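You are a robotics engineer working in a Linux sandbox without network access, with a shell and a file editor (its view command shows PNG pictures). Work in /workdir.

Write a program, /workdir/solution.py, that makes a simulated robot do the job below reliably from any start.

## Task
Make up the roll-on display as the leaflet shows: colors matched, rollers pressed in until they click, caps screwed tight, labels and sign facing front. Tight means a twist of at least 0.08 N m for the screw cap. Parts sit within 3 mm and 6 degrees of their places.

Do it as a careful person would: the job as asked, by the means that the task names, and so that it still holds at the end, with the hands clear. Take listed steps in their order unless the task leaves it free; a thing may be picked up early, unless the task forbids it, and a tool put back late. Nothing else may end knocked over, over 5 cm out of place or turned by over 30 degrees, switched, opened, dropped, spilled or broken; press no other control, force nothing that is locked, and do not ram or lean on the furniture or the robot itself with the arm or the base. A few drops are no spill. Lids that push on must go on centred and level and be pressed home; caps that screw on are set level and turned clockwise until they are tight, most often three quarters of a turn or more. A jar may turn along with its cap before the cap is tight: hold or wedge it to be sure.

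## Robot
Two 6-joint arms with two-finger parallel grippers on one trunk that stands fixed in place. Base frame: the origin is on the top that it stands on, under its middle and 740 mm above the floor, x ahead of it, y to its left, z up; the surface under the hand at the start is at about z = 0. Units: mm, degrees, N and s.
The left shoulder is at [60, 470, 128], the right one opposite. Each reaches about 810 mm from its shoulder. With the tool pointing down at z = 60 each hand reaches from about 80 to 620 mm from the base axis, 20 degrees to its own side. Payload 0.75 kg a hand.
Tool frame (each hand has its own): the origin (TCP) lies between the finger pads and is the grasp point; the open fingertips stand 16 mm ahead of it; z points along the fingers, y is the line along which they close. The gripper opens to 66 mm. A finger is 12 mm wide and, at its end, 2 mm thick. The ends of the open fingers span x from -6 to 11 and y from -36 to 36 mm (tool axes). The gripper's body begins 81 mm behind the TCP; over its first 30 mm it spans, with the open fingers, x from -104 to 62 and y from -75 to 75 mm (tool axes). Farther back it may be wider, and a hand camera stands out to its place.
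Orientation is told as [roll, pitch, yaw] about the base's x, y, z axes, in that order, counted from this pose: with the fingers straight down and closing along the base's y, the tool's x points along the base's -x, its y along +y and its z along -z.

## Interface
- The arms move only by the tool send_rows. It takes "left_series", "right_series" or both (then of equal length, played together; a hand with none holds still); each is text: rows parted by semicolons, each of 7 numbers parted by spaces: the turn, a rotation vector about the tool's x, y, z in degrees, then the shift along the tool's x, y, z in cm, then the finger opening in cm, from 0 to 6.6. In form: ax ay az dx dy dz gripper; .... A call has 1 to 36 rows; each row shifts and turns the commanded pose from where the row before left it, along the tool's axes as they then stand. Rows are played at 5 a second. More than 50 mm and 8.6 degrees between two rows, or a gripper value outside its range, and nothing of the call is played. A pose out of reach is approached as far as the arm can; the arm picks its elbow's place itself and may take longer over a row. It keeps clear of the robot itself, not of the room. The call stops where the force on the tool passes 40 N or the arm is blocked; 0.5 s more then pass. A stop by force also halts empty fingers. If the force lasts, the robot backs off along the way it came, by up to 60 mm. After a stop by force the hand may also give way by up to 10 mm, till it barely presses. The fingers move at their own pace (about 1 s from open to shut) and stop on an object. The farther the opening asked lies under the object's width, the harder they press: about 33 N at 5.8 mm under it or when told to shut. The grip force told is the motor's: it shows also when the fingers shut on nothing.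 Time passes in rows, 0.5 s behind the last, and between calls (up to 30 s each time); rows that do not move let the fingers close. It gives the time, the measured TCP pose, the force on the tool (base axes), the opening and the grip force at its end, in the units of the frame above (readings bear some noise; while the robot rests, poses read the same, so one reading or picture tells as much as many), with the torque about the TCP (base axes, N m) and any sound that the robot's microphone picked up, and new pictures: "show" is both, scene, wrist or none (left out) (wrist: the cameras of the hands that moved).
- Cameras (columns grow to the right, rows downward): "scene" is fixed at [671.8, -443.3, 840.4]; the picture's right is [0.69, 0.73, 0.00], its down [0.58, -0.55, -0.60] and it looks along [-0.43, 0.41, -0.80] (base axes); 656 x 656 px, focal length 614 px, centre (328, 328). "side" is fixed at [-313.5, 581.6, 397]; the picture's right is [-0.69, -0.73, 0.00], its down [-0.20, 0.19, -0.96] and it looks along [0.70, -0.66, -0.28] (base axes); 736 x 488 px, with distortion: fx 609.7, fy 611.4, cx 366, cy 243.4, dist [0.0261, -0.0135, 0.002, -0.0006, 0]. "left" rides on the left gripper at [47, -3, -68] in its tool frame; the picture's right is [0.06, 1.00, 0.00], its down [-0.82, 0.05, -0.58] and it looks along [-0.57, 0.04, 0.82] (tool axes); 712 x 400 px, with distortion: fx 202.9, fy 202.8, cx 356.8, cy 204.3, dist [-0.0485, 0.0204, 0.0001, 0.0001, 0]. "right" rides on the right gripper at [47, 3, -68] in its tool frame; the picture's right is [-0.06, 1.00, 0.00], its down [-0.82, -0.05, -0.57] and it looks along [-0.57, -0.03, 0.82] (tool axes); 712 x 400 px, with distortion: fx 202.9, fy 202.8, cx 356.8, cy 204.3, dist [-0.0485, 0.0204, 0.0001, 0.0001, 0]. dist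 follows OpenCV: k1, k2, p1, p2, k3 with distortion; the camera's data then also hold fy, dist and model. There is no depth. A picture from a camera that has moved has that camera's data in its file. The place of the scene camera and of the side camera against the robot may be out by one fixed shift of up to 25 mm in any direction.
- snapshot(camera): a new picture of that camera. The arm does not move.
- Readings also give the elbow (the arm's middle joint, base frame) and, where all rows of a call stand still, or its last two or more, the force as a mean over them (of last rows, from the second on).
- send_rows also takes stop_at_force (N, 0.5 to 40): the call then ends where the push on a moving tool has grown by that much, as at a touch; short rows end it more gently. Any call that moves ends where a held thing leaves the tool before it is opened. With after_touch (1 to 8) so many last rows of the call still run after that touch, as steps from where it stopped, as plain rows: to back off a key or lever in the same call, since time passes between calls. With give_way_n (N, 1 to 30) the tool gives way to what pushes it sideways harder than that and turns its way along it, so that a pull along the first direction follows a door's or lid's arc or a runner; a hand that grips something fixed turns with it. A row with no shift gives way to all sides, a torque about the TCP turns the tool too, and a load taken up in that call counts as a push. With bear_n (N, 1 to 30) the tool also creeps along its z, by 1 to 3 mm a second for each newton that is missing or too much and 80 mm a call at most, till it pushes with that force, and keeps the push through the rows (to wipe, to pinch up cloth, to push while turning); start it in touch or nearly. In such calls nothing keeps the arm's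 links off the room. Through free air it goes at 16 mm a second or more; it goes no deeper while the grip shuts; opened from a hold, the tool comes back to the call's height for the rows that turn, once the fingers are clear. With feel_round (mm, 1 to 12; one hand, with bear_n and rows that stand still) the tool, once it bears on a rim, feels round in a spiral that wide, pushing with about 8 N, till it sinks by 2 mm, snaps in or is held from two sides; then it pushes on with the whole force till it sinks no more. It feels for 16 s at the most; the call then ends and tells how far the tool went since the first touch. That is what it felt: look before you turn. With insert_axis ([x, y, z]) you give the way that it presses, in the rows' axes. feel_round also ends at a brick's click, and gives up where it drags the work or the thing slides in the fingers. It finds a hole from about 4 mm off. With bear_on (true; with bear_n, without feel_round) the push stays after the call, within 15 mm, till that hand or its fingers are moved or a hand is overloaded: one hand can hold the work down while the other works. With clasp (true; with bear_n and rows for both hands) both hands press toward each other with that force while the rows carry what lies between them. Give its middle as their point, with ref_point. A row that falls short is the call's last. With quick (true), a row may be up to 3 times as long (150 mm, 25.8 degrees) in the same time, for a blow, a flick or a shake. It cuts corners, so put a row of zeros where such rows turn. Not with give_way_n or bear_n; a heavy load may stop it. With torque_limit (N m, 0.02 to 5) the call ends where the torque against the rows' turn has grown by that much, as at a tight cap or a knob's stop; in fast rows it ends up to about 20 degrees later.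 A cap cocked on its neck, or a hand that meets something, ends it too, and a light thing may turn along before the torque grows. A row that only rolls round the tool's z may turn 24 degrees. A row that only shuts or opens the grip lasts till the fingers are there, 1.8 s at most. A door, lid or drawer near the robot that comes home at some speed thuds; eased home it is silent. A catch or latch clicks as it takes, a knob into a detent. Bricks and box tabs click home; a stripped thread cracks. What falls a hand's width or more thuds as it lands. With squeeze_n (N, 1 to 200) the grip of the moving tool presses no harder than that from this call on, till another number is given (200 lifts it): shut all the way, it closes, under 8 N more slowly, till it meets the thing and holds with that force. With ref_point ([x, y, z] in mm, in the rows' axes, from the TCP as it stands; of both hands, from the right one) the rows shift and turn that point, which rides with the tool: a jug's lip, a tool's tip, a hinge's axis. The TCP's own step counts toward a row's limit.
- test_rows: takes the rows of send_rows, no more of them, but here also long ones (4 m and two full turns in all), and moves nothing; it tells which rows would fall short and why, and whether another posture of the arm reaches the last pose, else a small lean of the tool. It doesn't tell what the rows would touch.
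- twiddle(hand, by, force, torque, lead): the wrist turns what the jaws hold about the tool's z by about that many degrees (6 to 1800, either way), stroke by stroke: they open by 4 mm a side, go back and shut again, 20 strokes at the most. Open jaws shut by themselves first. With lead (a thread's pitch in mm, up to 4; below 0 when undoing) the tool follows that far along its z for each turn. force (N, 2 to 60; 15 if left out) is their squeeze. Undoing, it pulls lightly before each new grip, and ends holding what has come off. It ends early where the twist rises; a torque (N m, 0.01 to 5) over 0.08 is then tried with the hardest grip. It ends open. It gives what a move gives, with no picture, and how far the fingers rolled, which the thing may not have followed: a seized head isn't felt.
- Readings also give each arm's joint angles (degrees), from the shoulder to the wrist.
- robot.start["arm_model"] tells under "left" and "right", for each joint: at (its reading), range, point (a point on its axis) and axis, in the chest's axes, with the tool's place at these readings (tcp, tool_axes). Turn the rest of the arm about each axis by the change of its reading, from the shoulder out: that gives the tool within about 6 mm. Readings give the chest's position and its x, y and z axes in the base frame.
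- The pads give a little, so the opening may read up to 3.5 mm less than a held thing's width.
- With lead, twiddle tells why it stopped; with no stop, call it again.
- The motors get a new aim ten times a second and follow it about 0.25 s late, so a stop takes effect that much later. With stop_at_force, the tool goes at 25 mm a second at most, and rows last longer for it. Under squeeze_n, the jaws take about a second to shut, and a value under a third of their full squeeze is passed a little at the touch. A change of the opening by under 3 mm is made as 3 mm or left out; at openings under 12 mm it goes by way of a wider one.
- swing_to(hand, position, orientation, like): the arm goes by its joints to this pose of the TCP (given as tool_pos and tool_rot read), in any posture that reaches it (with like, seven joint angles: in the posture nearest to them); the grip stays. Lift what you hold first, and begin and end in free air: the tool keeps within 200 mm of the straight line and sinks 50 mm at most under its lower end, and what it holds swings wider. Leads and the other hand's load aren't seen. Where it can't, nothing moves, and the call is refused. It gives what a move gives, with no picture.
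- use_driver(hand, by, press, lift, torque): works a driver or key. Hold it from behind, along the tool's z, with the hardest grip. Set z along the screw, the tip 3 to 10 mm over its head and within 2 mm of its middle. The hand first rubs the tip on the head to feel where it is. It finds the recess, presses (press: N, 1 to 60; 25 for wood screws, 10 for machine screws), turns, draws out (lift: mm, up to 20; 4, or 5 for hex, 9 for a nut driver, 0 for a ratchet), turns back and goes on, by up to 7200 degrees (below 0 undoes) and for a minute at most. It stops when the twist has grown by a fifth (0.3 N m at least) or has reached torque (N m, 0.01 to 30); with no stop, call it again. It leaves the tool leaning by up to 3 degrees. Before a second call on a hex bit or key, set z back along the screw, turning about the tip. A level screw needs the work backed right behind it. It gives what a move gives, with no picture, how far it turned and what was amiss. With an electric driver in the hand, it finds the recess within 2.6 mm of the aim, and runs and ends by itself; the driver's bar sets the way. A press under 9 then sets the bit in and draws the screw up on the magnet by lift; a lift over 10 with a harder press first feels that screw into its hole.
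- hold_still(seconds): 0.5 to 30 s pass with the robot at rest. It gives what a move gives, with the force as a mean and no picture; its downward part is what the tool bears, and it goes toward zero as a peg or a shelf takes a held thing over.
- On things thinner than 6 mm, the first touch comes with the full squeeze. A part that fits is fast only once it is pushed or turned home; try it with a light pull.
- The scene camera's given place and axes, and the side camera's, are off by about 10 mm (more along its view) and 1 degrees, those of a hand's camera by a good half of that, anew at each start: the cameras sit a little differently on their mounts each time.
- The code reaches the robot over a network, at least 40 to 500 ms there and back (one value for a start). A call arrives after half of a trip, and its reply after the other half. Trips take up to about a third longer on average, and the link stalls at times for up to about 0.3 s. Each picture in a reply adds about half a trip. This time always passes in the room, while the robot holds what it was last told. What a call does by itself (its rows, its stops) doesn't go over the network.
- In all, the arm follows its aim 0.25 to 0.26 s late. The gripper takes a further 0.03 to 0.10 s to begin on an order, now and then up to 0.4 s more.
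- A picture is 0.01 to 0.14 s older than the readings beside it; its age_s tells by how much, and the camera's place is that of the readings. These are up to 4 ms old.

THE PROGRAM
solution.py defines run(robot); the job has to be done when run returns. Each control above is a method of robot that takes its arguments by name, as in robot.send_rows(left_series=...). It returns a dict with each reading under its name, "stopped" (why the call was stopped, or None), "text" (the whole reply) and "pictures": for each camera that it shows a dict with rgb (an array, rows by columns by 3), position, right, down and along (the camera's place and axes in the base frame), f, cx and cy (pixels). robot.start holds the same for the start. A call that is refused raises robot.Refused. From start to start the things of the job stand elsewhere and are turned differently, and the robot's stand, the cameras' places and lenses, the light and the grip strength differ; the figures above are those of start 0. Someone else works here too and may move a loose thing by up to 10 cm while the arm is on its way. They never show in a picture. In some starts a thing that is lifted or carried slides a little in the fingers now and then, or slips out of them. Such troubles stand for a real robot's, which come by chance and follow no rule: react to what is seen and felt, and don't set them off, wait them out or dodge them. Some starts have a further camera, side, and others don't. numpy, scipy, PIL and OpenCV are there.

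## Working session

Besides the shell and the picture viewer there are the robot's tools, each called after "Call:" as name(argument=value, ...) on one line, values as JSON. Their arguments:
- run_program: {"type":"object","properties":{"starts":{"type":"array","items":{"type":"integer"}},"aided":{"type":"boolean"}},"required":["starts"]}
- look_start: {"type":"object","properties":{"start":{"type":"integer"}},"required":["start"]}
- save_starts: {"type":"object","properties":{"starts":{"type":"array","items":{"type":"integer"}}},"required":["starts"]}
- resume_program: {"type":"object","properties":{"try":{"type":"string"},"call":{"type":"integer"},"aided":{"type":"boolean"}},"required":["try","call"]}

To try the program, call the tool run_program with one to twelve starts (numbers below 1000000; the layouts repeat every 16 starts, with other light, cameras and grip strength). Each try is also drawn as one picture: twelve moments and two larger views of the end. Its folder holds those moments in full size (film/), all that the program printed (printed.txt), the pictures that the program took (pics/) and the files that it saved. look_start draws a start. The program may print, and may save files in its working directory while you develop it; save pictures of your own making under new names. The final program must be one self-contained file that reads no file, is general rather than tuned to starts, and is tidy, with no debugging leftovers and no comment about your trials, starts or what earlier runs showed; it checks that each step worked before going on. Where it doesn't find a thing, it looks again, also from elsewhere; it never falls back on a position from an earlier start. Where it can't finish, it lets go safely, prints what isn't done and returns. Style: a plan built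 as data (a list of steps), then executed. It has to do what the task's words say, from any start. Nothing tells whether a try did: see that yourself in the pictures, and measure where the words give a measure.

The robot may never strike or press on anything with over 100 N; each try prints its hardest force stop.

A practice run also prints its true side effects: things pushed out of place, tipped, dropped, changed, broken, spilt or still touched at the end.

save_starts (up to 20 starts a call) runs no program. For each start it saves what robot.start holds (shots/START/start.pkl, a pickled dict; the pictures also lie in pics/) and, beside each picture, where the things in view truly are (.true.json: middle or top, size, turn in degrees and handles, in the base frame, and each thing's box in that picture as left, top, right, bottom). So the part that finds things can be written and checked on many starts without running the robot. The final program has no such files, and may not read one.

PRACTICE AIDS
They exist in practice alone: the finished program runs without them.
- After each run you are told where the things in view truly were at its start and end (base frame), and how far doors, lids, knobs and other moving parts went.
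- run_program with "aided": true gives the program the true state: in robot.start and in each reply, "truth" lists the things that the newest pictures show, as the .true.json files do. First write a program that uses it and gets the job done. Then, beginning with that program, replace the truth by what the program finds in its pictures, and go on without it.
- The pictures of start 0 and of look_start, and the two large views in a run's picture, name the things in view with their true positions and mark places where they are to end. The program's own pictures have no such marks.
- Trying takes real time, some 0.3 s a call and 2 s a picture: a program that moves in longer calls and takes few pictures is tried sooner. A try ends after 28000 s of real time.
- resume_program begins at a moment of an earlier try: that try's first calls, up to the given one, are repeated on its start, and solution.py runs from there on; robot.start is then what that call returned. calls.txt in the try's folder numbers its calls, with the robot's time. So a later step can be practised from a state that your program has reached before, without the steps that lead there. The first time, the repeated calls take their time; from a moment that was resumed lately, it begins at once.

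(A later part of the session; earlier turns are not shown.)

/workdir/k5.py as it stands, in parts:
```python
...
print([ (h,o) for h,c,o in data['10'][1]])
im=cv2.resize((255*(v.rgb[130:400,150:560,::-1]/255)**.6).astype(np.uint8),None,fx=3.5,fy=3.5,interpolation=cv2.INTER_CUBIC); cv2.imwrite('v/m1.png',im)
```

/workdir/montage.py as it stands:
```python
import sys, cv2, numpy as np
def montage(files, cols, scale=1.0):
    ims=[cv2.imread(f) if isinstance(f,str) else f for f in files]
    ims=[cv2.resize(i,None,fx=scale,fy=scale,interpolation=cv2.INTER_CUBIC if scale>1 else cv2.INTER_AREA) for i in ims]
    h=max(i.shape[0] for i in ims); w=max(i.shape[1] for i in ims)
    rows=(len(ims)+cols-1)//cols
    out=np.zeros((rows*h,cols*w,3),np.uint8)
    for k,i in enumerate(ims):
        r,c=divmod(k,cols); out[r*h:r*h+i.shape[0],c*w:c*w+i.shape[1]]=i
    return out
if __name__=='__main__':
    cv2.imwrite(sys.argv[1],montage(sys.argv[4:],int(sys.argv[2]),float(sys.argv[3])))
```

```bash
cd /workdir && cat > t3.py <<'EOF'
import glob,json,cv2,numpy as np,os
from montage import montage
racks={74:(350,-30),76:(400,-30),77:(400,-80),95:(350,-30),1008:(350,-30),2003:(400,-80),3001:(400,-80),4002:(350,-30),5013:(400,-80),60004:(300,-80),70007:(400,-80),800014:(400,-80)}
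ims=[]; ims2=[]
for s in racks:
    d=f'runs/045_start{s}'
    f=sorted(glob.glob(d+'/film/*.png'))[-1]; im=cv2.imread(f)
    im=cv2.resize(im,(420,420*im.shape[0]//im.shape[1]),interpolation=cv2.INTER_AREA); cv2.putText(im,str(s),(4,18),0,.6,(0,255,255),2); ims.append(im)
    f=sorted(glob.glob(d+'/pics/*.png'),key=lambda f:int(os.path.basename(f).split('_')[0]))[-1]; im=cv2.imread(f)
    im=cv2.rotate(im[:330,130:590],cv2.ROTATE_180).copy(); cv2.putText(im,str(s),(4,18),0,.6,(0,255,255),2); ims2.append(im)
cv2.imwrite('v/m1.png',montage(ims,4,1)); cv2.imwrite('v/m2.png',montage(ims2,4,1))
EOF
python3 t3.py
```

```text
(no output)
```

View /workdir/v/m1.png

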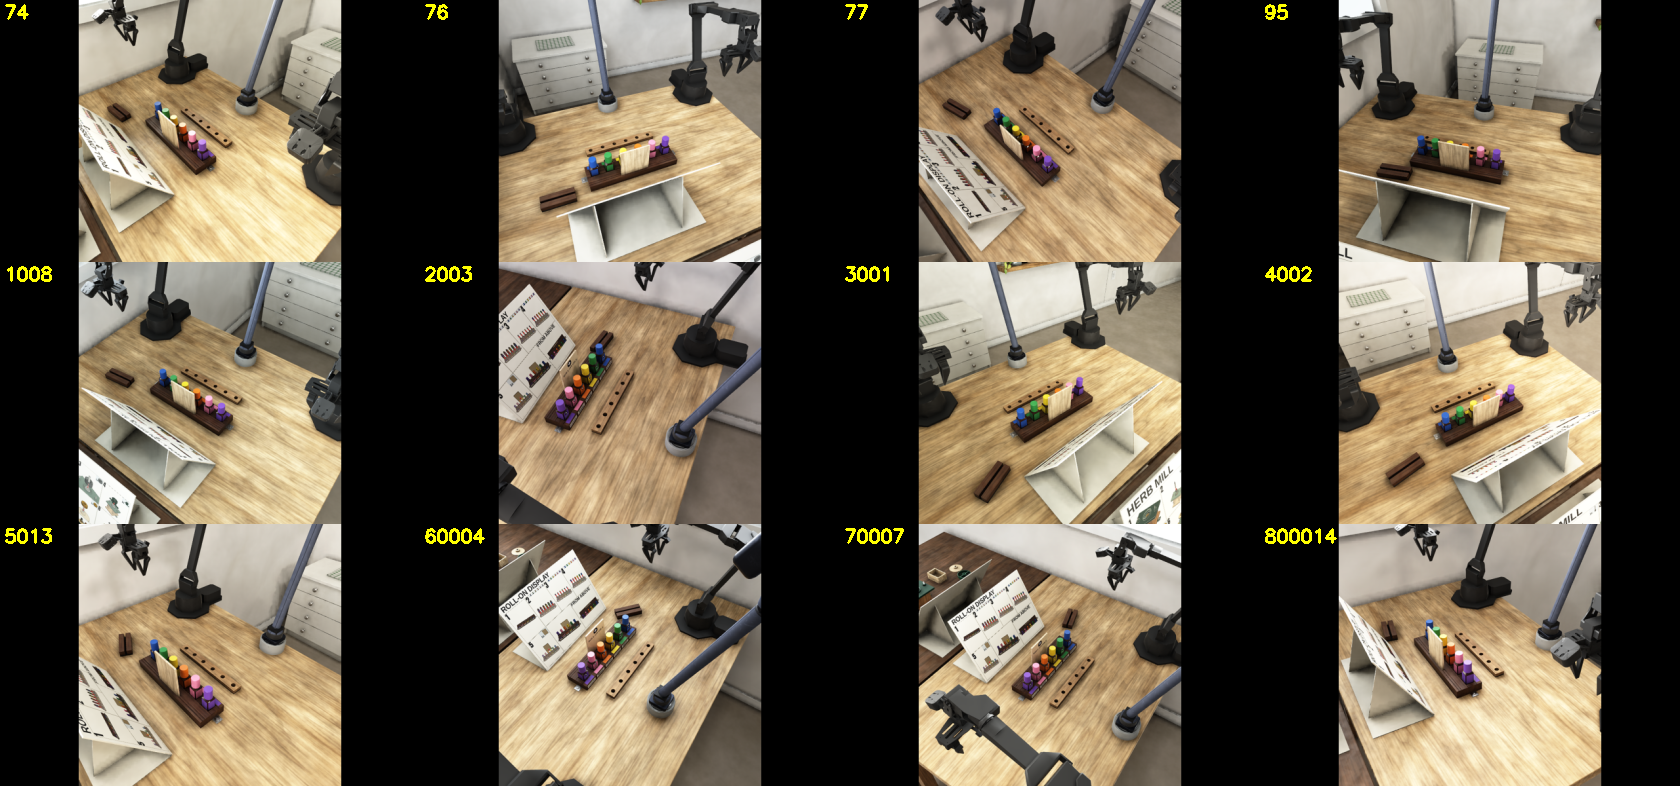

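View /workdir/v/m2.png

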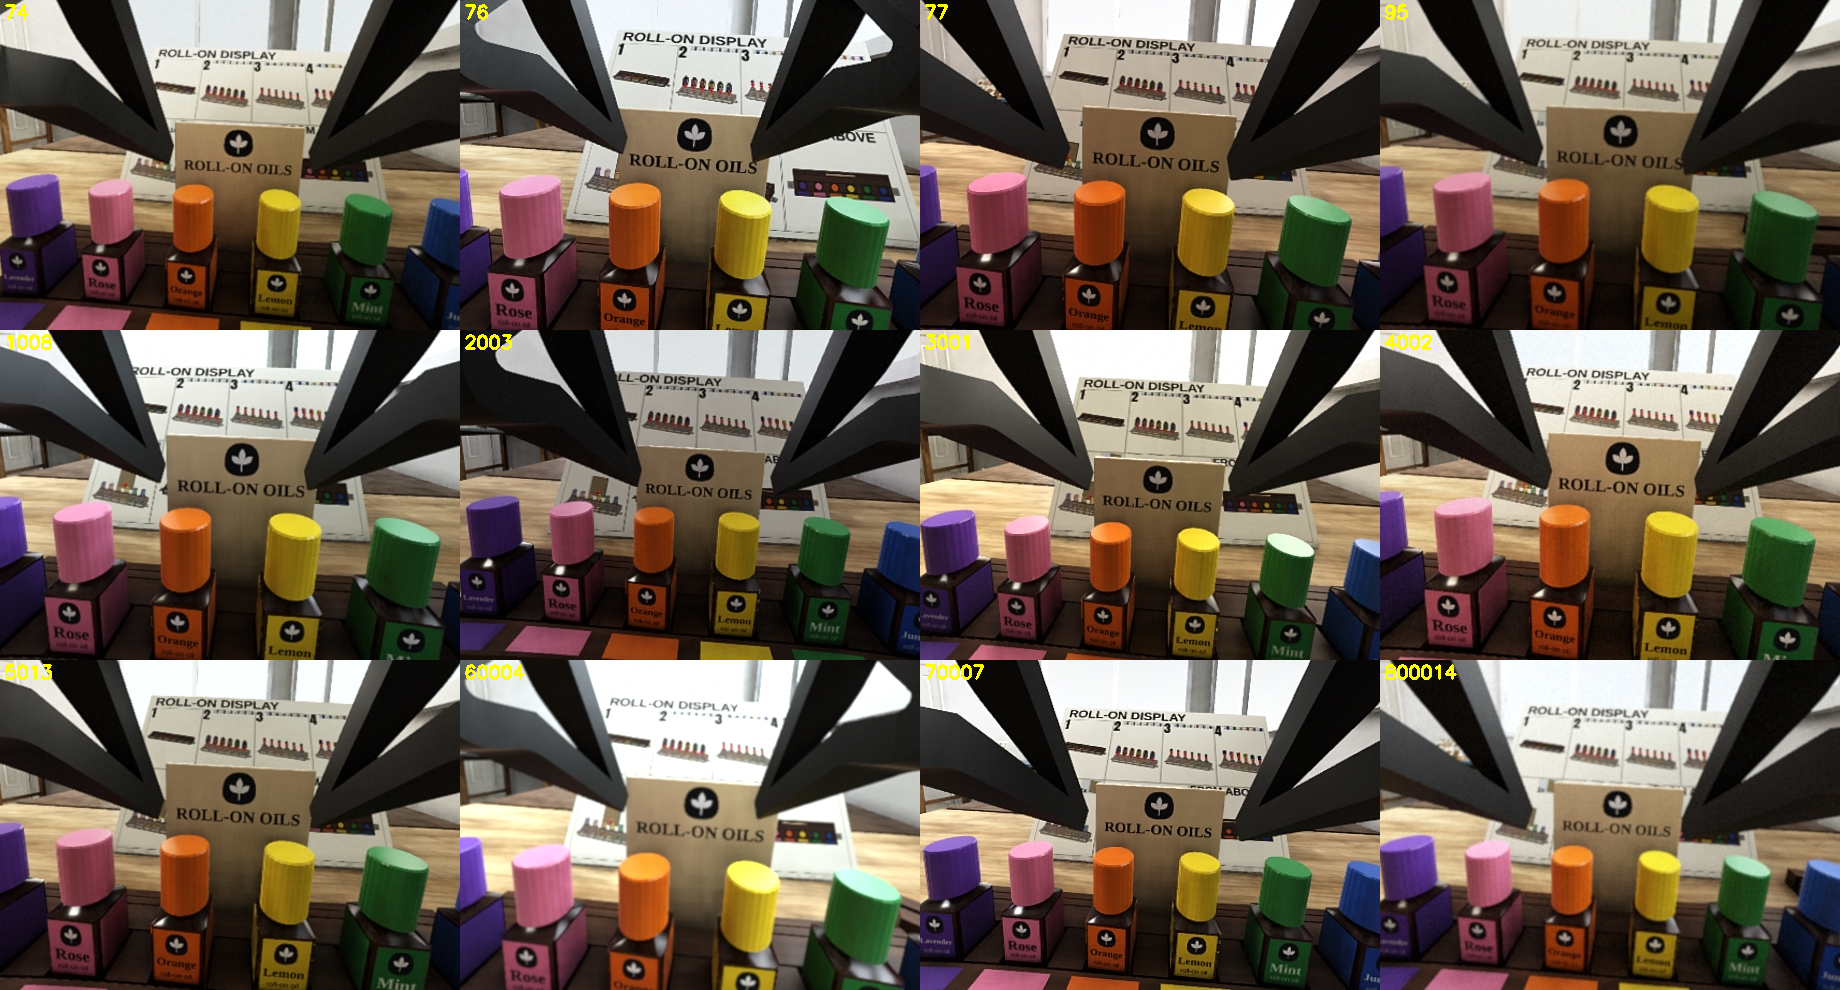

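```bash
cd /workdir && cmp solution.py runs/045_start74/solution.py && echo "solution.py is the one tried"; cat runs/045_*/printed.txt | sed 's/.*at this try: //; s/lavender\|rose\|orange\|lemon\|mint\|juniper/X/; s/stopped in row [0-9]* ([a-z]* hand)//' | cut -c1-80 | sort | uniq -c; grep -l "left its place\|has been moved" runs/045_*/printed.txt | wc -l
```

```text
solution.py is the one tried
     12 The display is made up.
      1 something nearby has been moved
      1 the X bottle has left its place
      1 the X bottle slipped out of the fingers
      2 the X cap has left its place
      4 the X plug has left its place
      1 the left arm falls short
      2 the left arm was stopped: : the held thing left the tool; the commanded pose is 
      1 the right arm was stopped: : the held thing left the tool; the commanded pose is
6
```

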